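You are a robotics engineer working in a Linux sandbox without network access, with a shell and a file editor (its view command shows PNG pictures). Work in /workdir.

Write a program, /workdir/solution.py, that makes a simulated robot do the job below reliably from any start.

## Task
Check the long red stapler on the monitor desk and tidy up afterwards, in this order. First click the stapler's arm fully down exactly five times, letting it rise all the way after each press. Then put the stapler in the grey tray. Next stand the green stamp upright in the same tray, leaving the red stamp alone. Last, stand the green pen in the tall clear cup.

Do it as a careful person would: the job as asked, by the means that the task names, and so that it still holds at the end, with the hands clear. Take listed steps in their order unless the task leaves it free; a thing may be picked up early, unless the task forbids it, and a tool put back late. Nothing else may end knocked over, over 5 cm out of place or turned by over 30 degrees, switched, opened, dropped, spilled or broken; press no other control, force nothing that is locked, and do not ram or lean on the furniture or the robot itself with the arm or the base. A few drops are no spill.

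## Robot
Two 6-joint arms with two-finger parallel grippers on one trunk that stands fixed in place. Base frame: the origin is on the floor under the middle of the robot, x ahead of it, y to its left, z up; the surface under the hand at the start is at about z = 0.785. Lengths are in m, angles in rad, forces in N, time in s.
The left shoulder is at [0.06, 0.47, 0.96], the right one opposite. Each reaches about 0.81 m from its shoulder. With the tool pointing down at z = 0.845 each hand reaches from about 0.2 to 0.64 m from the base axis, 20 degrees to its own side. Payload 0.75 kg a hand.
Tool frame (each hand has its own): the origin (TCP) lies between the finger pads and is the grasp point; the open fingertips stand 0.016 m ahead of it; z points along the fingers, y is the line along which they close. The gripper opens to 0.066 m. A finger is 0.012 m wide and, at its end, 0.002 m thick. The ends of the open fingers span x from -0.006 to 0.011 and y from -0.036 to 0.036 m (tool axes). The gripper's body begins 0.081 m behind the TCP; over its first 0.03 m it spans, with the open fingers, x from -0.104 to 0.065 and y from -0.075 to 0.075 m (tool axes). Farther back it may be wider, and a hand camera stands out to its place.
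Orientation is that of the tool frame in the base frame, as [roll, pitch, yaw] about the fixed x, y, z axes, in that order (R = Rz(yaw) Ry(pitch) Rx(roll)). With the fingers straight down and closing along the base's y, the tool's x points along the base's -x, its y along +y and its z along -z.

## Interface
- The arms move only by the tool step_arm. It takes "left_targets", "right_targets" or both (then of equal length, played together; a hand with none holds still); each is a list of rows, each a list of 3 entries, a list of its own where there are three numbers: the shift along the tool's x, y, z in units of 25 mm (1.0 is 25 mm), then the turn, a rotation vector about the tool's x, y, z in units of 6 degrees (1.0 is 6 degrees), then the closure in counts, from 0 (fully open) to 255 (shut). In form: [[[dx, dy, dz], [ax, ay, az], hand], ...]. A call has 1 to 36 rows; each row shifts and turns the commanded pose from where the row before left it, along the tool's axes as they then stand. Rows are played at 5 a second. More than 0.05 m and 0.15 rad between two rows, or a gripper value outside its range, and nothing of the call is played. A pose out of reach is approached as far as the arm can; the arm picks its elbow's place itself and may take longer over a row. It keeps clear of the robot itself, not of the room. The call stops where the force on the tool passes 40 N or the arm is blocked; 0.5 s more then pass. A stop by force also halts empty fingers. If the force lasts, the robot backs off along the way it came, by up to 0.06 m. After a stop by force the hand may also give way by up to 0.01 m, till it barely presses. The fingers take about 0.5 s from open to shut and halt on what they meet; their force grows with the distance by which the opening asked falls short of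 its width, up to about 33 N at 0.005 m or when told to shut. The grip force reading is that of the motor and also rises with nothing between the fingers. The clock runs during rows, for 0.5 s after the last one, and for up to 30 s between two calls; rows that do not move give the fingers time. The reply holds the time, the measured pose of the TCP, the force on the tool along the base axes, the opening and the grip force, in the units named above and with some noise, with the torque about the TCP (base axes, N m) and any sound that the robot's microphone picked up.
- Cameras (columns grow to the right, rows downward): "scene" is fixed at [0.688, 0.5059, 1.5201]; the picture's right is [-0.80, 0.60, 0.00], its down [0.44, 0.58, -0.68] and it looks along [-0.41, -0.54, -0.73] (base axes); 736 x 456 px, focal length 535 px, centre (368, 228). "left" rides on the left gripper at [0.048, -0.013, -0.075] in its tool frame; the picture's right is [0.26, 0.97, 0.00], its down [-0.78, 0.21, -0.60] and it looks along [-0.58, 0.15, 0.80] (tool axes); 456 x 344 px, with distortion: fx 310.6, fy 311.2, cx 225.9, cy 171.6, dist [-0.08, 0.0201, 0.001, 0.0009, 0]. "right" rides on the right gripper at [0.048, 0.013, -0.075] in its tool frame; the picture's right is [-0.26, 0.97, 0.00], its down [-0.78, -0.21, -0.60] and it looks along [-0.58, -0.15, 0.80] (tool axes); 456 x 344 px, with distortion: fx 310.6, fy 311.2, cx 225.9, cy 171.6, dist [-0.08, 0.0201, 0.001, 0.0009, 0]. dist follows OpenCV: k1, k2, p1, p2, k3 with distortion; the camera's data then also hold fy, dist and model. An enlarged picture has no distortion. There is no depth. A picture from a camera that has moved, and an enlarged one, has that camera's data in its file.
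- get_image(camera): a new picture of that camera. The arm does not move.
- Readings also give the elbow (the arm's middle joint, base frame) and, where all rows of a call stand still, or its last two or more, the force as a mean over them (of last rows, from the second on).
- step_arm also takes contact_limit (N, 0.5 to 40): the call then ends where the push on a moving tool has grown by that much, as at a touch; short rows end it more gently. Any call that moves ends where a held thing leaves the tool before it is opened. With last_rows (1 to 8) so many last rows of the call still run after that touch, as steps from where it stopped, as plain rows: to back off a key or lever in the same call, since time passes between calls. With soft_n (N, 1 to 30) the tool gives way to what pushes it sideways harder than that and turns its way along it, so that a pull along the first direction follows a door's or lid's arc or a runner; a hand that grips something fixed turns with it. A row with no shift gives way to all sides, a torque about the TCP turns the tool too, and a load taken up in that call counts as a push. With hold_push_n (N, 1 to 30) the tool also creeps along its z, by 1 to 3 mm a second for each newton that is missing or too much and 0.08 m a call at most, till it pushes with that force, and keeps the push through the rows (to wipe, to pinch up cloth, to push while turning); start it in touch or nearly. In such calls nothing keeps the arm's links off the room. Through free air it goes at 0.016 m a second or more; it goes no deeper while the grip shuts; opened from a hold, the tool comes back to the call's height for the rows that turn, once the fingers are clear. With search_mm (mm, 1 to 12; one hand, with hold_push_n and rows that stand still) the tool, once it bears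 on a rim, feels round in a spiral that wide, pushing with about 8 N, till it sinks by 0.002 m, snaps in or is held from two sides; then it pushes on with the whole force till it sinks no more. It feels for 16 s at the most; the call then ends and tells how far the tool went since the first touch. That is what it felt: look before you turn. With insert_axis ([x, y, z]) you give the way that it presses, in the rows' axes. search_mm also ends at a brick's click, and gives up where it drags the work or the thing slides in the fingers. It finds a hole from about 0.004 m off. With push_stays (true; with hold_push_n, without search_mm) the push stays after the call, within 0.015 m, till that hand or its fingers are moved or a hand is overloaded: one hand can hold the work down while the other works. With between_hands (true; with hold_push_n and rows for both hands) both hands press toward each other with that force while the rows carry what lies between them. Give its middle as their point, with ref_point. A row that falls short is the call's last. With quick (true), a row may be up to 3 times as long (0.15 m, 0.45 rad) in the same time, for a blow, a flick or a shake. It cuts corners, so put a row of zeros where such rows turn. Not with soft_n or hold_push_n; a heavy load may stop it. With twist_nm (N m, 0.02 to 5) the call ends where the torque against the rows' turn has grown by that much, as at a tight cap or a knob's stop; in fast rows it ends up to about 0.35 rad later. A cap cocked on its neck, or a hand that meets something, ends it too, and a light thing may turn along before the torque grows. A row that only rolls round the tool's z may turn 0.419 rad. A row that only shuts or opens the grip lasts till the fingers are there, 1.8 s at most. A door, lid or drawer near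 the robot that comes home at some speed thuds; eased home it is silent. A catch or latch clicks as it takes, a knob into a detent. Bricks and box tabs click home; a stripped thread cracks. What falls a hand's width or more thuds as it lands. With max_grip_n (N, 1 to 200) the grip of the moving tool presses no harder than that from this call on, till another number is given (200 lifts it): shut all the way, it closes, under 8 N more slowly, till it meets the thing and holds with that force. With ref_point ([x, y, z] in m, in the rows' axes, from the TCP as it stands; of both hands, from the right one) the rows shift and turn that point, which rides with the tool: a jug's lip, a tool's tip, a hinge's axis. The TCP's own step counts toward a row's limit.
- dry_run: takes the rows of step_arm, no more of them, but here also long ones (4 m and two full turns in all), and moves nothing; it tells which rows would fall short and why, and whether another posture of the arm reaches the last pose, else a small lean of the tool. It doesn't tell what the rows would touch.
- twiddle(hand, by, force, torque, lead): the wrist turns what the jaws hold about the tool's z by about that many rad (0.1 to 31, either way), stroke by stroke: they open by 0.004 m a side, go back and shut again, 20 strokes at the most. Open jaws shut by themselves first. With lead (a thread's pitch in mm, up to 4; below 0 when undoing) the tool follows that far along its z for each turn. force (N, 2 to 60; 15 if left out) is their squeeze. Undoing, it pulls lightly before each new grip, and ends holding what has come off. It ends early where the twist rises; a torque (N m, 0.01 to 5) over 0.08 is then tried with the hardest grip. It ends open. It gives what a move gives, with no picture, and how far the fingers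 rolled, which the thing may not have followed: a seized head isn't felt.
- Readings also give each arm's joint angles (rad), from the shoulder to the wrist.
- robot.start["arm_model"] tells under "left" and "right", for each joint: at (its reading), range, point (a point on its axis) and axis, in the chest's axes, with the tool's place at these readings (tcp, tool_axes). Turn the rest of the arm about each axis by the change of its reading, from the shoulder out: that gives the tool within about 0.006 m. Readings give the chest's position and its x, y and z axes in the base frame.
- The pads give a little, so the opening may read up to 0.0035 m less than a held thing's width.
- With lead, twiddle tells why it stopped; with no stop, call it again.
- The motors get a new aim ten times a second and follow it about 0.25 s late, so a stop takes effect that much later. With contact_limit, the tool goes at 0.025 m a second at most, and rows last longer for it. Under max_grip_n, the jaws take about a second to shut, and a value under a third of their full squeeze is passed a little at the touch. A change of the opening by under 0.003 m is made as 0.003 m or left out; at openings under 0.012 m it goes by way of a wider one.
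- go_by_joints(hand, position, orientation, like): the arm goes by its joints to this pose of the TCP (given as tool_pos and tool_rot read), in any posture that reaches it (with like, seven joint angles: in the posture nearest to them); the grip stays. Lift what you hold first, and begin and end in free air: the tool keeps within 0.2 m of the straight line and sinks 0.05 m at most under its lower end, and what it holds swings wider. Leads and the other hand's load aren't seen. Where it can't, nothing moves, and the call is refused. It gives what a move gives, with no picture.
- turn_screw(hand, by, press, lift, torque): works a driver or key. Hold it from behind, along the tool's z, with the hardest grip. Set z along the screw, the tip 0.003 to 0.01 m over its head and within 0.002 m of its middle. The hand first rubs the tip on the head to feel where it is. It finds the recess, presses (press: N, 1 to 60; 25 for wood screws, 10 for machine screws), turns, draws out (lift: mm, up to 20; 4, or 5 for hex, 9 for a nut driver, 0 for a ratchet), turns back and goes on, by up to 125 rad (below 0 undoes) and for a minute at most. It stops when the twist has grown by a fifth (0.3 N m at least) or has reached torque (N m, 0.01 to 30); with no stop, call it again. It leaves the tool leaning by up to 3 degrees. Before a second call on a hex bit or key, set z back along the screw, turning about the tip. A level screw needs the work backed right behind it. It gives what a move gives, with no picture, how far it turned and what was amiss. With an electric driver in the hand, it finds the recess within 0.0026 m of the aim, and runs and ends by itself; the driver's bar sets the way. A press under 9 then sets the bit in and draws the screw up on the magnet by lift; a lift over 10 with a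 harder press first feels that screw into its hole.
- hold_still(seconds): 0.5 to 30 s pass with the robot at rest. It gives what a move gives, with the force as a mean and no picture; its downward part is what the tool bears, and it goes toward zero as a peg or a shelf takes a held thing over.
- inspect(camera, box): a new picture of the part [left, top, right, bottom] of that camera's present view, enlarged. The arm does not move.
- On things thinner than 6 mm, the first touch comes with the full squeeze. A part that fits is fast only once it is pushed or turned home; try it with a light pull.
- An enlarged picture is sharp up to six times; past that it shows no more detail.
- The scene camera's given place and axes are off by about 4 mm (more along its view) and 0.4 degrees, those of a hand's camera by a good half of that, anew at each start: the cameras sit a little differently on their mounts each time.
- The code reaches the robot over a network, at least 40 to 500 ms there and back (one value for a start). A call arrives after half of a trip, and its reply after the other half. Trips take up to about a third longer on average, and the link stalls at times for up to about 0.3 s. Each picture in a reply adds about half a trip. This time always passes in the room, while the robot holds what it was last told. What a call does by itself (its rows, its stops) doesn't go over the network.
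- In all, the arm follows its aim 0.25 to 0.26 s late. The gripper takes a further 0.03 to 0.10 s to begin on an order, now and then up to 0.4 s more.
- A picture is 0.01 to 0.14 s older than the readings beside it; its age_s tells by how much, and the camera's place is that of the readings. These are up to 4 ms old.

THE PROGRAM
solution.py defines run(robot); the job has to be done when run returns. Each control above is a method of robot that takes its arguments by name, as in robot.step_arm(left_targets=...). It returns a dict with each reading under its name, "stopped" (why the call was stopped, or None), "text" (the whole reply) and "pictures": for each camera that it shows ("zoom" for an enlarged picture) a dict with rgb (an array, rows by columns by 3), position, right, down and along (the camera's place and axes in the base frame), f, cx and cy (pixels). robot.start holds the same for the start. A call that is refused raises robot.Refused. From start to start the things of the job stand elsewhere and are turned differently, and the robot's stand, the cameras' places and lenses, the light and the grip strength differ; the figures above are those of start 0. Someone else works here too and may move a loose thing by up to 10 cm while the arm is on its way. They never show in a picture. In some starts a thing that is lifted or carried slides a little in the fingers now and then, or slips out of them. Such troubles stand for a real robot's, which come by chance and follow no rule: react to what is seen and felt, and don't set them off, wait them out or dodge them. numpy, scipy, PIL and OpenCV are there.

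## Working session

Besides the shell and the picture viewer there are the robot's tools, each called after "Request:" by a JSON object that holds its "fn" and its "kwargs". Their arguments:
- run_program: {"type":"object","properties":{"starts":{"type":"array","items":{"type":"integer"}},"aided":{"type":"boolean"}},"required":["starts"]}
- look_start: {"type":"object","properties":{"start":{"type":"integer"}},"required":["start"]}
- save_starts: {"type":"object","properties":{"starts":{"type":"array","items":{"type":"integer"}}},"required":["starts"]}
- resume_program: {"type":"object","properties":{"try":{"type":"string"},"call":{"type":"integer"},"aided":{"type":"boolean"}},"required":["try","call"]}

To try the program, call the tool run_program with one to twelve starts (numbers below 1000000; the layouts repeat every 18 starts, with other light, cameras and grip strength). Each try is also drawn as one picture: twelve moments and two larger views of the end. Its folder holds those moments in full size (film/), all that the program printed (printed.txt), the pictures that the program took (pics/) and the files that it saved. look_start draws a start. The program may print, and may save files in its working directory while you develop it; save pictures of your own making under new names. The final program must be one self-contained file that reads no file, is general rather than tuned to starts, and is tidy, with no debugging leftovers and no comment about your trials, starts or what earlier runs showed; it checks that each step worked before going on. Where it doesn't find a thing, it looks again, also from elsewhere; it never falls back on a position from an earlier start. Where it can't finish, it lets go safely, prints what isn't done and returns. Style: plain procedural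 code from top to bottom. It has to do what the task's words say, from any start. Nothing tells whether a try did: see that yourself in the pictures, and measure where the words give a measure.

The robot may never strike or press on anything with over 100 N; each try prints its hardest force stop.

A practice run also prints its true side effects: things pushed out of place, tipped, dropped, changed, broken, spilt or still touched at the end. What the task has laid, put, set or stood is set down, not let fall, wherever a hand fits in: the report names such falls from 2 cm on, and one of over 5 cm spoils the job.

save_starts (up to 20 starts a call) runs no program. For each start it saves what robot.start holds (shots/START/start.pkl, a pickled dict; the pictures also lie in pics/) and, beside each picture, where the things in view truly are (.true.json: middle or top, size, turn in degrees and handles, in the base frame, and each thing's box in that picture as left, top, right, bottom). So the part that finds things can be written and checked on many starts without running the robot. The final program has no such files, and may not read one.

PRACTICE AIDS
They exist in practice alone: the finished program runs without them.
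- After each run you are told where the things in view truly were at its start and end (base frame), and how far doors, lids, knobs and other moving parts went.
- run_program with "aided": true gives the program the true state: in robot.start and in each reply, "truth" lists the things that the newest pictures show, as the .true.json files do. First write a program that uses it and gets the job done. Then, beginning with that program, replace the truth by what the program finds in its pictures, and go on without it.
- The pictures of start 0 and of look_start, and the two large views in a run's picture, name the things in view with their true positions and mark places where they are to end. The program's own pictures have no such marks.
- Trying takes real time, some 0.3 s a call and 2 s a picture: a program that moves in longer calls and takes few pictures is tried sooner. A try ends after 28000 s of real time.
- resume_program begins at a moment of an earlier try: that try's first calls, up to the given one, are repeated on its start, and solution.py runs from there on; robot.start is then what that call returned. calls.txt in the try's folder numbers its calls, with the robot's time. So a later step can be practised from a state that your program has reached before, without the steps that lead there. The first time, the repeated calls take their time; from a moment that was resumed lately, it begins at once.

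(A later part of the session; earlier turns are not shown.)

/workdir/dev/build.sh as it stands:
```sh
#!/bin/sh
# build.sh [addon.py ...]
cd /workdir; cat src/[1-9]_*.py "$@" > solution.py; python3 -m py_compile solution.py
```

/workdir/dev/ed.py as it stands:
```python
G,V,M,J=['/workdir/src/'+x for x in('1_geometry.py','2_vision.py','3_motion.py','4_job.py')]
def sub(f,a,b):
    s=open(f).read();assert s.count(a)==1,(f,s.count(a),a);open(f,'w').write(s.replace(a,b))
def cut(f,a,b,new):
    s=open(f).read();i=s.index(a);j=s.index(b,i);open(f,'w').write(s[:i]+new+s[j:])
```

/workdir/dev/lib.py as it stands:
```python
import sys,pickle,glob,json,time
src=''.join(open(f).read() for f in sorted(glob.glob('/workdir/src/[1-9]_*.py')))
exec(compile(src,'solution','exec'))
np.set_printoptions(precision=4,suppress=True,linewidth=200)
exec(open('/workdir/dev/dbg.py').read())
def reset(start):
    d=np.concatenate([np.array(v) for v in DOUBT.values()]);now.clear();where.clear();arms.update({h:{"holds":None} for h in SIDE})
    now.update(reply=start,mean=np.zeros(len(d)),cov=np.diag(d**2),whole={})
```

```bash
cd /workdir && cat src/3_motion.py
```

```text
# ---------------------------------------------------------------- clearance

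def obstacles(hand, skip):
    things = [(where[name], corners) for name in where if name not in skip for corners in BLOCKS[name]]
    return things + arm_blocks(OTHER[hand]) + [(np.eye(4), corners) for corners in now["furniture"]]


def room(hand, joints, width, load=None, grip=None, skip=None):
    """For each posture and obstacle: how much room the arm and its load have beyond their margins."""
    upper, fore, tool = true_links(hand, joints)
    parts = [(tool, skin(corners, 3 * margin), margin)
             for part, margin in zip(FINGER, (3 * MM, 6 * MM, 8 * MM)) for corners in both_fingers(part, width)]
    parts += [(tool, skin(corners, 0.025), 12 * MM) for corners in PALM]
    parts += [(link, skin(LINK, 0.04), 20 * MM) for link in (upper, fore)]
    if load:
        parts += [(tool @ grip, skin(corners, 0.014), 2 * MM) for corners in BLOCKS[load]]
    points = np.concatenate([placed(poses, spots) for poses, spots, _ in parts], 1)
    margins = np.concatenate([np.full(len(spots), margin) for _, spots, margin in parts])
    gaps = [(gap_to(corners, (points - pose[:3, 3]) @ pose[:3, :3]) - margins).min(1)
            for pose, corners in obstacles(hand, (load, skip))]
    palm = np.concatenate([skin(corners, 0.025) for corners in PALM[:3]])
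    return np.transpose(gaps + [gap_to(LINK, placed(np.linalg.inv(fore) @ tool, palm)).min(1) - 10 * MM])


def strain(hand, joints):
    """How awkward postures are; infinite beyond the joints' ranges."""
    read = joints - joint_error(hand)
    spare = np.minimum(read - LOWEST, HIGHEST - read)
    awkward = np.exp(-np.maximum(spare, 0) / [0.1, 0.1, 0.25, 0.2, 0.2, 0.2]) @ [1, 1, 2.5, 1, 1, 1]
    return np.where((spare >= 0).all(-1), awkward + 0.05 * (read[..., 3] ** 2 + read[..., 5] ** 2), np.inf)


def choose(hand, sweeps, costs, width, count=1, **load):
    """The cheapest sweeps of tool poses that are within reach and clear, as (cost, index) pairs."""
    joints = joints_for(hand, sweeps)
    jumps = np.abs(np.diff(joints, axis=1)).max((1, 2), initial=0) > 1
    costs = np.where(jumps, np.inf, costs + strain(hand, joints).max(1))
    order, good = np.argsort(costs)[:min(np.isfinite(costs).sum(), 300)], []
    for first in range(0, len(order), 15):
        batch = order[first:first + 15]
        if len(good) >= count and costs[batch[0]] > sorted(good)[count - 1][0] - 0.3:
            break
        gaps = room(hand, joints[batch].reshape(-1, 6), width, **load).reshape(len(batch), sweeps.shape[1], -1)
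        for index, gap in zip(batch, gaps.min(1)):
            if gap.min() >= 0:
                good.append((costs[index] + np.exp(-gap[gap > 0] / (6 * MM)).sum(), index))
    return sorted(good)[:count]


# ---------------------------------------------------------------- moving an arm

# How far each joint trails its command, moving down its range and up it; refined after each move.
FIRST_LAGS = np.array([[-0.07, -1.1, -0.45, 0, -0.2, -0.15], [0.05, 0.55, 0.3, 0, 0.2, 0.15]]) * DEG
BRISK, GENTLE, SLOW = 1.0, 0.6, 0.25
LIFTS = (0, 0.025, 0.05, 0.09, 0.14, 0.2)


def joint_lag(hand):
    return solve_joints(hand, arms[hand]["aim"]) - solve_joints(hand, read_tool(hand))


def play(hand, aims):
    """Command these tool poses row by row; raises where the arm is stopped or loses its load."""
    arm, rows = arms[hand], []
    closure = round(255 * (1 - arm["width"] / OPEN))
    for aim in aims:
        twist = twist_between(arm["aim"], aim)
        count = int(max(length(twist[:3]) / 0.045, length(twist[3:]) / 0.14)) + 1
        for _ in range(count):
            shift, turn = twist.reshape(2, 3) @ arm["aim"][:3, :3] / count
            rows.append([(shift / 0.025).tolist(), (turn / (6 * DEG)).tolist(), closure])
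            arm["aim"] = nudged(arm["aim"], twist / count)
    before = true_joints(hand)
    for first in range(0, len(rows), 36):
        now["reply"] = now["robot"].step_arm(**{hand + "_targets": rows[first:first + 36]})
        if now["reply"]["stopped"]:
            arm["aim"] = read_tool(hand)
            break
    # The joints' play is only known near the posture in which it was seen.
    kept, slot = np.exp(-length(true_joints(hand) - before) / 0.5), SLOT[hand, "play"]
    now["mean"][slot] *= kept
    now["cov"][slot, :] *= kept
    now["cov"][:, slot] *= kept
    loosen((hand, "play"), CAMERA_DOUBT["play"] * np.sqrt(1 - kept ** 2))
    name = arm["holds"]
    if name and opening(hand) < 0.5 * arm["held width"]:
        arm["holds"] = None
        del where[name]
        raise RuntimeError(f"the {name} slipped out of the fingers")
    if name:
        believe(name, true_tool(hand) @ arm["grip"], IN_HAND, true_tool(hand))
    if now["reply"]["stopped"]:
        raise RuntimeError(f"the {hand} arm was stopped: {now['reply']['stopped']}")


def follow(hand, path, pace):
    """Move along a path of joint angles, easing in and out and leading each joint by its lag."""
    tools = link_poses(hand, path)[2]
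    turns = Rotation.from_matrix(tools[1:, :3, :3] @ np.swapaxes(tools[:-1, :3, :3], 1, 2)).magnitude()
    steps = np.max([length(np.diff(tools[:, :3, 3], axis=0)) / 0.03, turns / 0.12,
                    np.abs(np.diff(path, axis=0)).max(1) / 0.12], axis=0)
    marks = np.r_[0, np.cumsum(steps / pace + 1e-9)]
    bounds = np.linspace(0, marks[-1], int(marks[-1] / 22) + 2)
    lags = arms[hand]["lags"]
    for start, end in zip(bounds, bounds[1:]):
        share = np.linspace(0, 1, int(1.5 * (end - start)) + 3)[1:]
        times = start + (end - start) * share ** 2 * (3 - 2 * share)
        joints = np.transpose([np.interp(times, marks, column) for column in path.T])
        lag, commands = joint_lag(hand), []
        for last, target in zip(np.r_[[true_joints(hand)], joints], joints):
            lag = np.clip(lag + 25 * (target - last), *lags)
            commands.append(target - joint_error(hand) + lag)
        play(hand, link_poses(hand, np.array(commands + commands[-1:]))[2])
        lags[:] = np.where(lags == lag, joint_lag(hand), lags)
        lags[:] = np.sort(np.clip(lags, FIRST_LAGS - DEG, FIRST_LAGS + DEG), axis=0)


def straight(hand, first, last):
    """Joint angles that take the tool straight from one posture to another, or None."""
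    start, end = true_links(hand, np.array([first, last]))[2]
    twist = twist_between(start, end)
    count = int(max(length(twist[:3]) / 0.012, length(twist[3:]) / 0.06)) + 2
    path = joints_for(hand, np.array([nudged(start, twist * share) for share in np.linspace(0, 1, count)]))
    within_range = (path > np.minimum(LOWEST, first) - 0.08) & (path < np.maximum(HIGHEST, first) + 0.08)
    return path if within_range.all() and np.abs(np.diff(path, axis=0)).max() < 0.35 else None


def reach(hand, tool, pace=SLOW, tolerance=1 * MM):
    """Move the tool straight to a pose nearby, and correct what it falls short."""
    for _ in range(4):
        path = straight(hand, true_joints(hand), joints_for(hand, tool))
        if path is None:
            raise RuntimeError(f"the {hand} hand can't reach that far")
        follow(hand, path, pace)
        miss = twist_between(true_tool(hand), tool)
        if length(miss[:3]) < tolerance and length(miss[3:]) < 12 * tolerance:
            break


def raised(hand, joints, lift):
    """A posture with the tool higher up, drawn toward the shoulder where need be; or None."""
    tool = true_links(hand, joints)[2]
    inward = (shoulder(hand) - tool[:3, 3]) * [1, 1, 0]
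    for pull in (0, 0.5, 1):
        higher = joints_for(hand, shifted(tool, lift * (UP + pull * inward / length(inward))))
        if lift == 0 or np.isfinite(strain(hand, higher)):
            return higher
    return None


def route(hand, first, last, margin):
    """The lowest clear way between two postures, as paths up, across and down; or None."""
    body = {"width": opening(hand), "load": arms[hand]["holds"], "grip": arms[hand]["grip"]}
    needed = np.minimum(room(hand, np.array([first, last]), **body).min(0) - 2 * MM, margin)

    def leg(a, b, by_joints=False):
        if a is None or b is None:
            return None
        path = np.linspace(a, b, int(np.abs(b - a).max() / 0.03) + 2) if by_joints else straight(hand, a, b)
        return path if path is not None and (room(hand, path, **body) >= needed).all() else None

    ups = {lift: leg(first, raised(hand, first, lift)) for lift in LIFTS}
    downs = {lift: leg(raised(hand, last, lift), last) for lift in LIFTS}
    ways = [(up + down + 0.06 * by_joints, up, down, by_joints) for up in LIFTS for down in LIFTS
            for by_joints in (False, True) if ups[up] is not None and downs[down] is not None]
    for _, up, down, by_joints in sorted(ways):
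        across = leg(ups[up][-1], downs[down][0], by_joints)
        if across is not None:
            return [ups[up]] * (up > 0) + [across] + [downs[down]] * (down > 0)
    return None


def travel(hand, tool):
    """Move the tool to a pose, around whatever is in the way."""
    first, last = true_joints(hand), joints_for(hand, tool)
    if np.abs(last - first).max() < 0.02:
        return
    paths = route(hand, first, last, 15 * MM) or route(hand, first, last, 2 * MM)
    if not paths:
        raise RuntimeError(f"the {hand} arm has no clear way")
    for path in paths:
        follow(hand, path, GENTLE if arms[hand]["holds"] else BRISK)


def set_fingers(hand, width, stages=1):
    """Open or shut the fingers to a width; in several stages this is gentler."""
    arm = arms[hand]
    if width != arm["width"]:
        for stage in np.linspace(min(opening(hand), OPEN), width, stages + 1)[1:]:
            arm["width"] = stage
            play(hand, [arm["aim"]] * 2)
```

```bash
cd /workdir && cat src/4_job.py
```

```text
# ---------------------------------------------------------------- looking around

DESK_SPOTS = np.array([[0.42, 0.0, DESK], [0.42, 0.2, DESK], [0.4, -0.2, DESK], [0.3, 0.1, DESK], [0.52, 0.05, DESK]])


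def watch(hand, point, advance=0.2, swing=0.0, roll=0.0):
    """Aim a hand's camera at a point. With the usual values, the hand stands back out of the way."""
    way = point - shoulder(hand)
    bearing = np.arctan2(way[1], way[0]) + swing
    advance = min(advance, length(way[:2]) - 0.12)
    poses = []
    for back, height in itertools.product((0, 0.04, 0.08), (0, 0.05, -0.05)):
        eye = shoulder(hand) + [0, 0, 0.27 - 0.3 * advance + height]
        eye[:2] += (advance - back) * np.array([np.cos(bearing), np.sin(bearing)])
        sight = point - eye
        camera = pose_of(eye, y=np.arccos(sight[2] / length(sight)), z=np.arctan2(sight[1], sight[0]))
        poses.append([camera @ pose_of(z=roll) @ pose_of(y=24 * DEG) @ pose_of([-0.048, 0, 0.075])])
    best = choose(hand, np.array(poses), 0.3 * np.arange(len(poses)), OPEN)
    if not best:
        raise RuntimeError(f"the {hand} hand has no place to look from")
    travel(hand, poses[best[0][1]][0])
    set_fingers(hand, OPEN)


def look(name, first=None, wanted=1):
    """Check a thing from one camera after another, till enough of them have seen it in its place.

    Furniture may hide it from the scene camera, so only the hands' cameras can speak against it.
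    """
    votes = 0
    for camera in sorted(PICTURE_SIZE, key=lambda camera: camera != first):
        view = close_view(camera, name, where[name]) if votes < wanted else None
        there = verdict(name, measure(view)[name]) if view else None
        votes += (there is True) - (there is False and camera in SIDE)
    return votes > 0


def check_grip(name):
    cameras = sorted(PICTURE_SIZE, key=lambda camera: camera != holder(name))
    views = [close_view(camera, name, where[name]) for camera in cameras]
    measure_grip(name, [view for view in views if view])


def find(name, needed=True):
    """Make sure where a thing is: check it, or else search for it from one place after another."""
    free, last = [hand for hand in SIDE if not arms[hand]["holds"]], where.get(name)
    if last is not None:
        if look(name):
            return
        for hand in free:
            watch(hand, middle(name))
        loosen(name, RESTING / 4)
        if look(name):
            return
    tour = [(spot, advance, swing) for advance, swing in ((0.2, 0), (0.4, 0.25)) for spot in DESK_SPOTS]
    for stand in [None] + tour:
        cameras = free
        if stand:
            cameras = [min(free, key=lambda hand: length(stand[0] - shoulder(hand)))]
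            for hand in set(free) - set(cameras):
                watch(hand, DESK_SPOTS[0])
            watch(cameras[0], *stand)
        views = [take_view(camera) for camera in ["scene"] + cameras]
        for fallen, view in itertools.product((False, True)[:1 + (name in GOAL)], views):
            if search(view, name, fallen) and look(name, wanted=3):
                return
    where.pop(name, None)
    if last is not None:
        believe(name, last, RESTING)
    if needed:
        raise RuntimeError(f"the {name} is nowhere to be seen")


def check_desk():
    """Find again whatever is no longer where it was."""
    for name, grade in measure(take_view("scene")).items():
        if verdict(name, grade) is False and not holder(name):
            find(name, needed=False)


def survey():
    """Find the things, calibrate both hands on them, and fence off what lies beyond them."""
    now["whole"] = {camera: take_view(camera) for camera in PICTURE_SIZE}
    names = ["stapler", "green stamp", "tray", "pen", "red stamp", "cup"]
    for name in names:
        search(now["whole"]["scene"], name)
    for hand in SIDE:
        measure_fingers(now["whole"][hand])
        watch(hand, DESK_SPOTS[0])
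    for hand in SIDE:
        for advance, swing, roll in ((0.2, 0, 0), (0.36, 0.3, 0.5), (0.36, -0.3, -0.5), (0.2, 0, 0)):
            watch(hand, DESK_SPOTS[0] + [0, 0.05 * SIDE[hand], 0], advance, swing, roll)
            view = take_view(hand)
            measure(view)
            for name in names:
                if name not in where:
                    search(view, name)
    for name in names:
        if name not in where:
            find(name, needed=name != "red stamp")
    spots = np.array([pose[:3, 3] for pose in where.values()]) / MM
    behind, beside = spots[:, 0].max() + 55, spots[:, 1].min() - 140
    now["furniture"] = [DESK_TOP, PLATFORM, block((behind, 1200), (-1200, 1200), (890, 1500)),
                        block((behind - 260, 1200), (-1200, beside), (700, 890)),
                        block((behind - 160, 1200), (-1200, beside), (890, 1500))]
    now["near edge"] = spots[:, 0].min() * MM


# ---------------------------------------------------------------- clicking the stapler

CLICKS = 5
PRESS_POINT, PRESS_STROKE = np.array([0.041, 0, 0.0585]), np.array([0.004, 0, -0.0158])


def leaning(tilt, turn):
    """The tool pointing down, tilted toward the side that it is turned to."""
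    return pose_of(y=(180 - tilt) * DEG, z=turn * DEG)


def on_tips(tool, point, spread):
    """The tool shifted so that its fingertips end at a point; `spread` weighs the lowest corner."""
    tips = placed(tool, np.concatenate(both_fingers(FINGER_END[:4], 0)))
    weights = np.exp((tips[:, 2].min() - tips[:, 2]) / spread)
    return shifted(tool, point - np.r_[weights @ tips[:, :2] / weights.sum(), tips[:, 2].min()])


def push_to_stop(hand, bottom):
    """Push down till the fingers sink no farther, which has to be at about this pose."""
    lags, heights = arms[hand]["lags"].copy(), []
    reach(hand, shifted(bottom, -5 * MM * UP), tolerance=1)
    arms[hand]["lags"] = lags
    for _ in range(4):
        heights.append(true_tool(hand)[2, 3] - bottom[2, 3])
        if len(heights) > 1 and heights[-2] - heights[-1] < 1.3 * MM and abs(heights[-1]) < 6 * MM:
            return
        if heights[-1] < -6 * MM:
            break
        play(hand, [shifted(arms[hand]["aim"], -k * MM * UP) for k in (2, 4, 4)])
    raise RuntimeError("the stapler's arm was not felt on its stop")


def press(hand, touch):
    """Press the stapler's arm once and count the click, also where the force ends the push down there."""
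    bottom = shifted(touch, where["stapler"][:3, :3] @ PRESS_STROKE)
    reach(hand, touch, tolerance=1)
    try:
        push_to_stop(hand, bottom)
    except RuntimeError:
        now["clicks"] += abs(true_tool(hand)[2, 3] - bottom[2, 3]) < 3 * MM
        raise
    now["clicks"] += 1
    loosen("stapler", RESTING / 6)


def click_stapler():
    find("stapler")
    if now["clicks"] == CLICKS:
        return
    check_desk()
    stances = list(itertools.product(range(0, 50, 5), range(0, 360, 15)))
    touches = np.array([on_tips(leaning(*stance), PRESS_POINT, 1 * MM) for stance in stances])
    sweeps = np.stack([shifted(where["stapler"] @ touches, up * UP) for up in (-0.025, 0, 0.05)], 1)
    costs = np.array([tilt / 30 for tilt, _ in stances])
    plans = [(cost, hand, index) for hand in SIDE for cost, index in choose(hand, sweeps, costs, 0, skip="stapler")]
    if not plans:
        raise RuntimeError("no hand can press the stapler")
    _, hand, index = min(plans)
    watch(OTHER[hand], middle("stapler"))
    travel(hand, sweeps[index, 2])
    if not look("stapler", hand, wanted=2):
        raise RuntimeError("the stapler is not where it was")
    set_fingers(hand, 0)
    while True:
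        reach(hand, shifted(where["stapler"] @ touches[index], 12 * MM * UP), tolerance=2 * MM)
        if not look("stapler", OTHER[hand]):
            raise RuntimeError("the stapler is not seen with its arm up")
        if now["clicks"] == CLICKS:
            break
        press(hand, where["stapler"] @ touches[index])
    reach(hand, shifted(where["stapler"] @ touches[index], 0.05 * UP), GENTLE, 0.01)
    watch(hand, middle("stapler"))


# ---------------------------------------------------------------- tidying up

GOAL = {"stapler": "tray", "green stamp": "tray", "pen": "cup"}
JAWS = {"stapler": OPEN, "green stamp": OPEN, "pen": 0.028}
BACK = 0.05


def grasps(name):
    """Tool poses in a thing's own axes that grip it, as taken and as held, and how much each is disliked.

    Fingers that close askew turn the thing until it lies flat between them.
    """
    found = []
    if name == "stapler":
        for tilt, turn, skew in itertools.product(range(-30, 61, 10), (0, 180), (0, -10, 10, -20, 20)):
            tool = shifted(leaning(tilt, turn), [0, 0, 0.044])
            found.append((tool, skew, (tilt / 45) ** 2 + abs(skew) / 10))
    if name == "green stamp":
        for tilt, turn, skew in itertools.product(range(-70, 71, 10), range(0, 360, 90), (0, -15, 15, -30, 30)):
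            tool = shifted(leaning(tilt, turn), [0, 0, 0.052])
            found.append((tool, skew, (tilt / 60) ** 2 + abs(skew) / 20 + (turn % 180 > 0) * (1 + abs(skew) / 5)))
    if name == "pen":
        # The rubber grip gives a better hold than the end with the clip.
        for tilt, turn, along in itertools.product(range(-40, 51, 10), (0, 180), (-40, -32, 32, 40)):
            tool = on_tips(leaning(tilt, turn), np.array([along, 0, -4.2]) * MM, 4 * MM)
            found.append((tool, 0, (tilt / 50) ** 2 + 3 * (along < 0) + abs(along) / 80))
    held, skews, costs = map(np.array, zip(*found))
    return np.array([pose_of(z=skew * DEG) for skew in skews]) @ held, held, costs


def berths(name, relay):
    """Where a thing may be set down, in the axes of its goal, and how much each place is disliked.

    A relay is a stop on the desk between the two arms, for a thing that neither can take all the way.
    """
    goal, hull = where[GOAL[name]], np.concatenate([skin(corners, 0.02) for corners in BLOCKS[name]])
    if relay:
        places = itertools.product(now["near edge"] + np.arange(0.04, 0.2, 0.03), np.arange(-0.12, 0.2, 0.03),
                                   range(0, 360, 30))
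        poses = np.array([pose_of([x, y, DESK], z=turn * DEG) for x, y, turn in places]) @ resting_poses(name, False)[0]
        poses = poses[[floor_under(name, pose[:3, 3]) == DESK for pose in poses]]
        costs = 4 + (np.max([length(poses[:, :2, 3] - shoulder(hand)[:2]) for hand in SIDE], axis=0) - 0.5) / 0.04
    elif name == "pen":
        poses = goal @ [pose_of([0, 0, CUP_FLOOR + 0.072], y=end * DEG, z=turn * DEG)
                        for end in (90, -90) for turn in range(0, 360, 15)]
        costs = np.zeros(len(poses))
    else:
        rows = (-42, -34, 34, 42) if name == "stapler" else range(-45, 46, 15)
        places = itertools.product(range(-60, 61, 20), rows, range(0, 360, 10 if name == "stapler" else 30))
        poses = np.array([pose_of([x * MM, y * MM, TRAY_FLOOR], z=turn * DEG) for x, y, turn in places])
        poses = goal @ poses[(np.abs(placed(poses, hull)[..., :2]) < TRAY_INSIDE - 12 * MM).all((1, 2))]
        costs = 20 * np.maximum(now["near edge"] + 0.08 - poses[:, 0, 3], 0)
    for other in set(where) - {name, None if relay else GOAL[name]}:
        points = within(other, placed(poses, hull))
        free = np.min([gap_to(corners, points).min(1) for corners in BLOCKS[other]], axis=0) > 0.022
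        poses, costs = poses[free], costs[free]
    return np.linalg.inv(goal) @ poses, costs


def hover_height(name, relay):
    return 0.095 if name == "pen" and not relay else 0.035


def best_berth(hand, name, grip, relay, poses, costs):
    """The cheapest of these berths for a thing held like this, as a list of one (cost, index) or none."""
    tools = where[GOAL[name]] @ poses @ np.linalg.inv(grip)
    hover = hover_height(name, relay)
    sweeps = np.stack([shifted(tools, hover * UP), tools, tools @ pose_of([0, 0, -BACK])], 1)
    costs = costs + strain(hand, joints_for(hand, sweeps[:, 2]))
    return choose(hand, sweeps[:, :2], costs, JAWS[name], load=name, grip=grip)


def plan_grasp(name):
    """The hand and grasp that serve best for both taking a thing and setting it down."""
    tools, held, costs = grasps(name)
    taken = where[name] @ tools
    sweeps = np.stack([taken @ pose_of([0, 0, -back]) for back in (BACK, BACK / 2, 0)], 1)
    # With the fingers one above the other, a grip would tip the thing or lean on the desk.
    costs = np.where(np.abs(taken[:, 2, 1]) < 0.45, costs, np.inf)
    takes = [(cost, hand, index) for hand in SIDE for cost, index in choose(
        hand, sweeps, costs + strain(hand, joints_for(hand, shifted(taken, 0.03 * UP))) / 4, JAWS[name], count=14)]
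    plans = []
    for relay in (False, True):
        places = berths(name, relay)
        for cost, hand, index in sorted(takes):
            if not plans or cost + places[1].min(initial=99) < min(plans)[0]:
                plans += [(cost + more, hand, index, relay)
                          for more, _ in best_berth(hand, name, np.linalg.inv(held[index]), relay, *places)]
    if not plans:
        raise RuntimeError(f"no hand can take the {name}")
    _, hand, index, relay = min(plans)
    return hand, tools[index], held[index], relay


def pick_up(name):
    hand, grasp, held, relay = plan_grasp(name)
    watch(OTHER[hand], middle(name))
    set_fingers(hand, JAWS[name])
    travel(hand, where[name] @ grasp @ pose_of([0, 0, -BACK]))
    for back, wanted in ((0.022, 2), (0, 1)):
        if not look(name, hand, wanted):
            raise RuntimeError(f"the {name} is not where it was")
        reach(hand, where[name] @ grasp @ pose_of([0, 0, -back]))
    width = np.ptp(placed(np.linalg.inv(grasp), PARTS[name][0][1])[:, 1])
    set_fingers(hand, 0, stages=3)
    if not 4 * MM < opening(hand) < width + 6 * MM:
        raise RuntimeError(f"the fingers missed the {name}")
    grip = np.linalg.inv(true_tool(hand)) @ where[name] @ grasp @ np.linalg.inv(held)
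    arms[hand].update({"holds": name, "grip": grip, "held width": opening(hand), "relay": relay})
    reach(hand, shifted(true_tool(hand), 0.025 * UP), tolerance=0.01)


def set_down(name):
    hand, goal = holder(name), GOAL[name]
    arm, relay = arms[hand], arms[hand]["relay"]
    check_grip(name)
    if not relay:
        watch(OTHER[hand], middle(goal))
        find(goal)
    poses, costs = berths(name, relay)
    best = best_berth(hand, name, arm["grip"], relay, poses, costs)
    if not best:
        arm["relay"] = not relay
        raise RuntimeError(f"the {name} can't be set down as it is held")

    def over_berth(height):
        return shifted(where[goal] @ poses[best[0][1]] @ np.linalg.inv(arm["grip"]), height * UP)

    hover = hover_height(name, relay)
    if relay:
        watch(OTHER[hand], over_berth(0)[:3, 3])
    travel(hand, over_berth(hover))
    for heights in ((hover, hover - 0.025), (hover - 0.025, 0)):
        if not (relay or look(goal)):
            raise RuntimeError(f"the {goal} is not where it was")
        check_grip(name)
        for height in heights:
            reach(hand, over_berth(height))
    arm["holds"] = None
    set_fingers(hand, JAWS[name], stages=3)
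    loosen(name, ASKEW / 2 if name == "pen" and not relay else RESTING / 4)
    loosen(goal, RESTING / 6)
    reach(hand, true_tool(hand) @ pose_of([0, 0, -BACK]), tolerance=0.01)
    watch(hand, middle(name))


def in_place(name):
    """Whether a thing, as last seen, stands in its tray or cup."""
    if name == "pen":
        low, high = sorted(within("cup", placed(where[name], np.array([[-0.07, 0, 0], [0.07, 0, 0]]))), key=lambda end: end[2])
        return length(low[:2]) < 0.02 and low[2] < 0.02 and high[2] > 0.11
    corners = within("tray", placed(where[name], np.concatenate(BLOCKS[name])))
    return (np.abs(corners[:, :2]) < TRAY_INSIDE + 6 * MM).all() and where[name][2, 2] > np.cos(6 * DEG)


def tidy(name):
    for _ in range(4):
        if not holder(name):
            find(GOAL[name])
            find(name)
            if in_place(name):
                return
            check_desk()
            pick_up(name)
        set_down(name)
    raise RuntimeError(f"the {name} does not stay in the {GOAL[name]}")


def back_off():
    """Draw each hand a little away from whatever it was doing."""
    for hand, arm in arms.items():
        tool = true_tool(hand)
        if tool[2, 3] > DESK + 0.2:
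            continue
        if arm["holds"]:
            reach(hand, shifted(tool, 0.02 * UP), tolerance=0.01)
        else:
            if opening(hand) > 3 * MM:
                set_fingers(hand, OPEN)
            reach(hand, tool @ pose_of([0, 0, -BACK]), tolerance=0.01)
            watch(hand, DESK_SPOTS[0])


def let_go(hand):
    """Set down what a hand holds, on a free place or else right below, and stand back."""
    arm = arms[hand]
    arm["relay"] = True
    if arm["holds"] and not attempt(set_down, arm["holds"]) and arm["holds"]:
        corners = placed(where[arm["holds"]], np.concatenate(BLOCKS[arm["holds"]]))
        drop = corners[:, 2].min() - floor_under(arm["holds"], corners.mean(0))
        arm["holds"] = None
        reach(hand, shifted(true_tool(hand), -drop * UP), tolerance=3 * MM)
    back_off()


def attempt(step, *arguments):
    """Do a step, backing off and beginning it anew after trouble; False if it keeps failing."""
    for turn in range(8):
        try:
            if turn:
                back_off()
            step(*arguments)
            return True
        except (RuntimeError, now["robot"].Refused) as trouble:
            print(f"Trouble: {trouble}.")
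    return False


def run(robot):
    doubt = np.concatenate(list(DOUBT.values()))
    where.clear()
    now.update(robot=robot, reply=robot.start, mean=np.zeros(len(doubt)), cov=np.diag(doubt ** 2),
               clicks=0, furniture=[DESK_TOP, PLATFORM])
    for hand in SIDE:
        arms[hand] = {"aim": read_tool(hand), "width": OPEN, "lags": FIRST_LAGS.copy(),
                      "holds": None, "grip": None}
    steps = [("find the things", survey), ("click the stapler five times", click_stapler)]
    steps += [(f"put the {name} in the {goal}", tidy, name) for name, goal in GOAL.items()]
    steps += [(f"see that the {name} has stayed", tidy, name) for name in GOAL]
    while steps and attempt(*steps[0][1:]):
        steps.pop(0)
    if steps:
        for hand in SIDE:
            attempt(let_go, hand)
    print("Not done: " + "; ".join(step[0] for step in steps) + "." if steps else "All done.")
```

```bash
cd /workdir && cat dev/plan.py && cat dev/log.py && cat dev/dbg.py && cat dev/sumlog.py
```

```text
from lib import *
import lib
def fake(s,rng=None):
    st=pickle.load(open(f'shots/{s}/start.pkl','rb'));reset(dict(st))
    tp=true_poses(sum([json.load(open(f'shots/{s}/pics/000_{c}.true.json'))['things'] for c in('scene','left','right')],[]))
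    tp.setdefault('red stamp',shifted(tp['green stamp'],[-.03,.27,0]))
    for n,p in tp.items():believe(n,p,RESTING)
    class R:
        Refused=KeyError
        def step_arm(self,**k):
            r=dict(now['reply'],stopped=None)
            for h in SIDE:
                if h+'_targets' in k:
                    rows=k[h+'_targets'];assert len(rows)<=36
                    for sh,tu,g in rows:
                        assert length(np.array(sh))<=2 and length(np.array(tu))*6*DEG<=.15
                        T=self.T[h];T=T@nudged(np.eye(4),np.r_[np.array(sh)*.025,np.array(tu)*6*DEG]);self.T[h]=T
                    r[h+'_tool_pos']=T[:3,3];r[h+'_tool_rot']=Rotation.from_matrix(T[:3,:3]).as_euler('xyz');w=OPEN*(1-g/255)
                    n=now.get('target');
                    if n: w=max(w,{'stapler':.037,'pen':.01,'green stamp':.024}[n])
                    r[h+'_gripper_width']=w;self.calls+=1;self.rows+=len(rows)
            return r
    rb=R();rb.T={h:read_tool(h) for h in SIDE};rb.calls=rb.rows=0
    FIRST_LAGS[:]=0
    now.update(robot=rb,clicks=0)
    for h in SIDE:arms[h]={"aim": read_tool(h), "width": OPEN, "lags": FIRST_LAGS.copy(), "holds": None, "grip": None}
    spots = np.array([pose[:3, 3] for pose in where.values()]) / MM
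    behind, beside = spots[:, 0].max() + 55, spots[:, 1].min() - 140
    now["furniture"] = [DESK_TOP, PLATFORM, block((behind, 1200), (-1200, 1200), (890, 1500)),block((behind - 260, 1200), (-1200, beside), (700, 890)),block((behind - 160, 1200), (-1200, beside), (890, 1500))]
    now["near edge"] = spots[:, 0].min() * MM
    return rb
lib.look=lambda *a,**k:True;lib.find=lambda n:None;lib.check_grip=lambda n:None;lib.check_desk=lambda:None
def fpress(hand,touch):
    if now['clicks']==0:print('press',hand[0],'tilt %.0f'%(np.arccos(-touch[2,2])/DEG),'q3 %.1f'%joints_for(hand,touch)[2],end=' | ')
    now['clicks']=5
lib.press=fpress
_pg=plan_grasp
def pg(name):
    t=time.time();h,g,hl,r=_pg(name);T=where[name]@g;now['target']=name;now['grab']=1
    print(name[-5:],h[0],'tilt %.0f'%(np.arcsin(g[2,0])/DEG*-1),'turn %.0f'%(np.arctan2(-g[0,1],g[1,1])/DEG),'@%.0f'%(g[0,3]*1e3)*(name=='pen'),'RELAY'*r,'q3 %.1f'%joints_for(h,T)[2],end=' | ');return h,g,hl,r
lib.plan_grasp=pg
if __name__=='__main__':
  for s in [int(a) for a in sys.argv[1:]] or range(18):
    rb=fake(s);print(s,end=' ');t=time.time()
    try:
        for h in SIDE:watch(h,DESK_SPOTS[0])
        for h in SIDE:
            for a in ((0.36, 0.3, 0.5), (0.36, -0.3, -0.5), (0.2, 0, 0)):watch(h,DESK_SPOTS[0] + [0, 0.05 * SIDE[h], 0],*a)
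        click_stapler()
        for n in GOAL:tidy(n)
    except RuntimeError as e:print('!!!',e,end=' ')
    print(rb.calls,rb.rows,'%.0fs'%(time.time()-t))

# ---- dev logger
import time as _t
np.set_printoptions(precision=1,suppress=True,linewidth=250)
_L={'n':0,'g':{},'truth':[],'calls':0}
def L(*a):
    with open('log.txt','a') as f:print('%6.1f c%d'%(now['reply']['clock'],_L['calls']),*a,file=f)
def _wrap(name,after=None,before=None):
    f=globals()[name]
    def g(*a,**k):
        if before:before(*a,**k)
        try:r=f(*a,**k)
        except RuntimeError as e:
            if not getattr(e,'seen',0):e.seen=1;L('!!',name,e)
            raise
        if after:after(r,*a,**k)
        return r
    globals()[name]=g
def _fit(r,v,n):_L['g'].update(r[2])
_wrap('fit',_fit)
def _rel(n):
    tp=true_poses(_L['truth']);ref=[m for m in ('red stamp','tray','cup') if m in tp and m in where]
    if n not in tp or not ref:return ''
    off=np.mean([where[m][:3,3]-tp[m][:3,3] for m in ref],0);return str((where[n][:2,3]-tp[n][:2,3]-off[:2])*1e3)
def _meas(r,v):
    _L['n']+=1;g=r;r={n:verdict(n,g[n]) for n in g}
    L(' see v%03d'%_L['n'],v['camera'],'f%.0f'%v['f'],' '.join('%s%s%.0f/%.0f'%(n[:3],{True:'+',False:'-',None:'?'}[r[n]],g[n]['met']*100,g[n]['seen']*100) for n in r if g[n]['seen']))
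    im=draw(v);cv2.imwrite('v%03d.jpg'%_L['n'],(255*(im[:,:,::-1]/255.)**.7).astype(np.uint8),[1,85])
_S=[]
def _snap(v):
    _S.append(dict(n=_L['n']+1,pic=v.get('pic'),view={k:x for k,x in v.items() if k not in('rgb','maps','hidden')},hidden=cv2.imencode('.png',v['hidden'])[1],where={k:x.copy() for k,x in where.items()},mean=now['mean'].copy(),cov=now['cov'].copy(),arms={h:dict(a) for h,a in arms.items()},reply={k:x for k,x in now['reply'].items() if k not in('pictures','truth','text','arm_model')},env={k:now.get(k) for k in('furniture','near edge','clicks')}))
_wrap('measure',_meas,_snap)
def _tv(r,*a,**k):
    if r:r['pic']=_L.get('pics')
_wrap('take_view',_tv)
def _reach(r,h,tool,*a,**k):
    m=twist_between(true_tool(h),tool);L(' reach',h[0],tool[:3,3]*1e3,'miss',m[:3]*1e3,'%.1fdeg'%(length(m[3:])/DEG),'F',np.array(now['reply'][h+'_wrist_force']),'w%.1f'%(opening(h)*1e3))
_wrap('reach',_reach)
def _trav(r,h,tool):
    m=twist_between(true_tool(h),tool);L(' travel',h[0],tool[:3,3]*1e3,'miss',m[:3]*1e3,'%.1fdeg'%(length(m[3:])/DEG),'q',true_joints(h),'w%.1f'%(opening(h)*1e3))
_wrap('travel',_trav)
def _play(r,h,aims):
    if now.get('pressing'):L('   z %.1f'%(true_tool(h)[2,3]*1e3),true_tool(h)[:2,3]*1e3,'aim-read %.1f'%((arms[h]['aim'][2,3]-read_tool(h)[2,3])*1e3),np.array(now['reply'][h+'_wrist_force']))
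_wrap('play',_play)
_wrap('press',lambda r,h,t:(now.update(pressing=0),L('click',now['clicks'])),lambda h,t:(now.update(pressing=1),L('press',h,'touch z %.1f'%(t[2,3]*1e3))))
_wrap('set_fingers',lambda r,h,w,stages=1:stages>1 and L(' fingers',h[0],w,'->%.1f'%(opening(h)*1e3),now['reply'][h+'_grasp_force']))
_wrap('search',lambda r,v,n,fallen=False:L(' search',v['camera'],n,fallen,r,where[n][:3,3]*1e3 if r else ''))
_wrap('plan_grasp',lambda r,n:L('PLAN',n,r[0],'tilt %.0f turn %.0f'%(-np.arcsin(r[1][2,0])/DEG,np.arctan2(-r[1][0,1],r[1][1,1])/DEG),r[1][:3,3]*1e3,'RELAY'*r[3]))
_G={}
def _lookb(n,*a,**k):_G['p']=where[n].copy()
def _look(r,n,*a,**k):
    d=twist_between(_G['p'],where[n]);L(' look',n,r,'moved',d[:3]*1e3,d[3:]/DEG,'at',where[n][:3,3]*1e3,'err',_rel(n) if not holder(n) else 'held')
_wrap('look',_look,_lookb)
_wrap('measure_grip',lambda r,n,v:L(' look',n,True,'moved',*[x for x in twist_between(_G['g'],arms[holder(n)]['grip']).reshape(2,3)*[[1e3],[57.3]]],'TCP in thing',np.linalg.inv(arms[holder(n)]['grip'])[:3,3]*1e3,'held'),lambda n,v:_G.update(g=arms[holder(n)]['grip']))
for _n in ['survey','click_stapler','tidy','pick_up','set_down','back_off','find']:
    _wrap(_n,None,lambda *a,_n=_n,**k:L('==',_n,*a))
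_run=run
class _R:
    def __init__(s,r):s.r=r;s.start=r.start;s.Refused=r.Refused
    def __getattr__(s,n):
        def f(**k):
            _L['calls']+=1;r=getattr(s.r,n)(**k)
            if n=='inspect':_L['pics']=_L.get('pics',0)+1
            if r.get('truth'):_L['truth']=r['truth']+_L['truth'][:40]
            if r.get('stopped') or 'sound' in r['text']:L('TEXT',r.get('stopped'),[l for l in r['text'].split('\n') if not l.startswith(('left_','right_','chest','clock','right joints','left joints'))])
            return r
        return f
def true_poses(things):
    out={}
    for n,N in TN.items():
        for t in things[::-1]:
            if t['name']==N and 'centre' in t: out[n]=pose_of([*t['centre'][:2],DESK])
    return out
def run(robot):
    t=_t.process_time()
    try:_run(_R(robot))
    finally:
        import pickle;pickle.dump(_S,open('snaps.pkl','wb'))
    L('END cpu %.0f'%(_t.process_time()-t),{h:now['mean'][SLOT[h,'zeros']]/DEG for h in SIDE})
TN={'stapler':'stapler','green stamp':'passed stamp','red stamp':'reject stamp','pen':'pen','tray':'scrap tray','cup':'tall sample cup'}
def true_poses(things):
    out={}
    for n,N in TN.items():
        for t in things:
            if t['name']==N and 'centre' in t: out[n]=pose_of([*t['centre'][:2],DESK+0.005*(n=='pen')],z=(t['yaw']+180*(n=='stapler'))*DEG)
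    return out
def draw(view,poses=None,sc=1):
    im=cv2.resize(view['rgb'],None,fx=sc,fy=sc,interpolation=cv2.INTER_CUBIC).copy();eye=camera_pose(view,now['mean'])
    for c in cv2.findContours(cv2.resize(view['hidden'],None,fx=sc,fy=sc),1,1)[0]:cv2.polylines(im,[c],True,(0,120,255),1)
    for n,X in (poses or where).items():
        for k,P in PARTS[n]:
            px,d=project(view,eye,placed(X,P))
            if d.min()>0.015:cv2.polylines(im,[np.round(((cv2.convexHull(px.astype(np.float32))+.5)*sc-.5)*16).astype(np.int32)],True,(255,255,0),1,cv2.LINE_AA,4)
    return im
def perr(n,T):
    t=twist_between(T,where[n]);a=t[5]/DEG
    if n in('tray','green stamp','red stamp'):a=(np.arctan2(where[n][1,0],where[n][0,0])-np.arctan2(T[1,0],T[0,0]))/DEG;a=(a+90)%180-90
    return '%s %.1f %.1f %.1f|%.0f'%(n,*(t[:3]*1e3),0 if n=='cup' else a)
import sys,re,glob,numpy as np
for d in sorted(glob.glob('/workdir/runs/%s_start*'%sys.argv[1]),key=lambda s:int(s.split('start')[1])):
    if len(sys.argv)>2 and d.split('start')[1] not in sys.argv[2:]:continue
    try:T=open(d+'/log.txt').read().split('\n')
    except:continue
    out=[];F=0;ws=[];hold=False;q='';mv=[0,0];z=[]
    def flush():
        global F,ws,mv
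        if out and (ws or F):out[-1]+=' q3=%s F%.0f w%s slid%.0f/%.0f'%(q,F,'>'.join(ws),*mv)
        F=0;ws=[];mv=[0,0]
    grab=False
    for l in T:
        m=re.search(r'PLAN (.*) (left|right) tilt (\S+) turn (\S+) \[ *(\S+).*\] (\w*)',l)
        if m:flush();out.append('%s %s t%s/%s%s%s'%(m[1][-5:],m[2][0],m[3],m[4],' @'+m[5] if m[1]=='pen' else '',' RELAY'*bool(m[6])));grab=0;q=''
        if 'press ' in l and not out:out.append('press '+l.split('press ')[1][0])
        m=re.search(r'F \[(.*?)\] w(\S+)',l) or re.search(r'aim-read \S+ \[(.*?)\]()',l)
        if m:
            F=max(F,np.linalg.norm(np.array(m[1].split(),float)))
            if hold and (not ws or abs(float(ws[-1])-float(m[2]))>.45):ws.append(m[2])
        m=re.search(r'travel . \[(.*?)\].* q \[(.*?)\]',l)
        if m and float(m[1].split()[2])<1000 and not hold and (grab==0 or not out):q=m[2].split()[2];grab=1
        if ' fingers ' in l and '->' in l:hold=' 0 ->' in l
        m=re.search(r'look .* moved \[(.*?)\] \[(.*?)\].*held',l)
        if m:mv=[max(a,np.linalg.norm(np.array(b.split(),float))) for a,b in zip(mv,m.groups())]
        if '!!' in l:flush();hold=False;out.append('!!'+l.split('!!')[1][:48])
    flush();print(d.split('start')[1],' | '.join(out),T[-2][:16] if 'END' in T[-2] else 'NOEND')
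```

```bash
cd /workdir && python3 - <<'E'
import sys;sys.path.append('dev')
from ed import *
sub(M,"@ [1, 1, 2.5, 1, 1, 1]","@ [1, 1, 4, 1, 1, 1]")
E
dev/build.sh dev/dbg.py dev/log.py; (python3 dev/plan.py 0 1 2 3 4 5 6 7 8 > /tmp/p1.txt &  python3 dev/plan.py 9 10 11 12 13 14 15 16 17 > /tmp/p2.txt; wait); cat /tmp/p1.txt /tmp/p2.txt
```

```text
0 press l tilt 15 q3 1.1 | apler r tilt 30 turn -0   q3 0.9 | stamp l tilt 50 turn 90   q3 1.0 | pen l tilt 10 turn -0 @-30  q3 1.8 | 81 830 15s
1 press l tilt 0 q3 1.2 | apler l tilt 10 turn 180  RELAY q3 1.3 | apler r tilt 0 turn 180   q3 1.0 | stamp l tilt 50 turn 90   q3 1.0 | pen l tilt 20 turn 180 @32  q3 1.9 | 99 940 17s
2 press r tilt 20 q3 1.2 | apler r tilt -30 turn 180   q3 1.4 | stamp r tilt -40 turn -90   q3 0.7 | pen l tilt 10 turn 180 @30  q3 2.0 | 81 840 16s
3 press r tilt 0 q3 1.4 | apler r tilt 0 turn 180   q3 1.3 | stamp r tilt -30 turn -90   q3 0.9 | pen l tilt 10 turn 180 @30  q3 1.8 | 82 768 13s
4 press l tilt 15 q3 1.3 | apler r tilt -20 turn 180   q3 1.2 | stamp r tilt 60 turn 150   q3 1.3 | pen l tilt 10 turn 180 @30  q3 2.1 | 84 900 19s
5 press l tilt 0 q3 1.3 | apler r tilt -10 turn -0   q3 1.1 | stamp r tilt -40 turn -90   q3 1.0 | pen l tilt 10 turn 180 @30  q3 2.0 | 79 770 12s
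6 press r tilt 10 q3 1.2 | apler r tilt -20 turn -0   q3 1.1 | stamp r tilt -50 turn -90   q3 0.9 | pen l tilt 10 turn 180 @30  q3 2.0 | 81 836 14s
7 press l tilt 5 q3 1.2 | apler r tilt -30 turn -0   q3 1.0 | stamp l tilt 40 turn 90   q3 0.8 | pen l tilt 10 turn -0 @42  q3 1.9 | 81 803 14s
8 press l tilt 5 q3 1.2 | apler r tilt -10 turn 180   q3 0.9 | stamp r tilt -40 turn -90   q3 0.7 | pen l tilt 10 turn 180 @30  q3 2.0 | 82 879 17s
9 press r tilt 0 q3 1.3 | apler r tilt -20 turn -0   q3 1.4 | stamp r tilt -50 turn -90   q3 0.9 | pen l tilt 10 turn 180 @30  q3 2.1 | 79 762 14s
10 press r tilt 5 q3 1.2 | apler r tilt 0 turn -0   q3 1.3 | stamp r tilt -40 turn -90   q3 0.7 | pen l tilt 10 turn 180 @30  q3 1.3 | 79 750 13s
11 press r tilt 5 q3 1.2 | apler r tilt 10 turn 180   q3 1.2 | stamp r tilt -30 turn -90   q3 0.9 | pen l tilt -20 turn -0 @46  q3 1.5 | 81 749 12s
12 press l tilt 25 q3 1.2 | apler l tilt 10 turn -0  RELAY q3 1.2 | apler r tilt 0 turn -0   q3 1.2 | stamp r tilt -40 turn -90   q3 0.7 | pen l tilt 10 turn 180 @30  q3 2.1 | 102 980 23s
13 press l tilt 25 q3 1.3 | apler l tilt 20 turn -0  RELAY q3 1.2 | apler r tilt -20 turn -0   q3 1.3 | stamp r tilt 50 turn 90   q3 0.9 | pen l tilt 10 turn 180 @30  q3 2.0 | 97 937 14s
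14 press r tilt 15 q3 1.2 | apler r tilt 20 turn 180   q3 0.9 | stamp l tilt 60 turn 30  RELAY q3 1.1 | stamp r tilt 10 turn 180   q3 1.2 | pen l tilt -10 turn -0 @37  q3 1.3 | 99 897 14s
15 press r tilt 25 q3 1.2 | apler r tilt 30 turn -170   q3 0.9 | stamp r tilt -30 turn -90   q3 0.9 | pen l tilt 10 turn -0 @42  q3 1.9 | 81 850 13s
16 press r tilt 25 q3 1.2 | apler r tilt -30 turn -0   q3 0.7 | stamp r tilt 60 turn 150   q3 0.8 | pen l tilt 0 turn -0 @43  q3 1.3 | 82 851 17s
17 press r tilt 30 q3 1.2 | apler l tilt 10 turn -0  RELAY q3 0.8 | apler r tilt 10 turn 180   q3 1.2 | stamp r tilt -40 turn -90   q3 0.7 | pen l tilt 10 turn 180 @30  q3 1.7 | 98 876 14ssolution:789: UserWarning: Gimbal lock detected. Setting third angle to zero since it is not possible to uniquely determine all angles.
solution:867: UserWarning: Gimbal lock detected. Setting third angle to zero since it is not possible to uniquely determine all angles.
```

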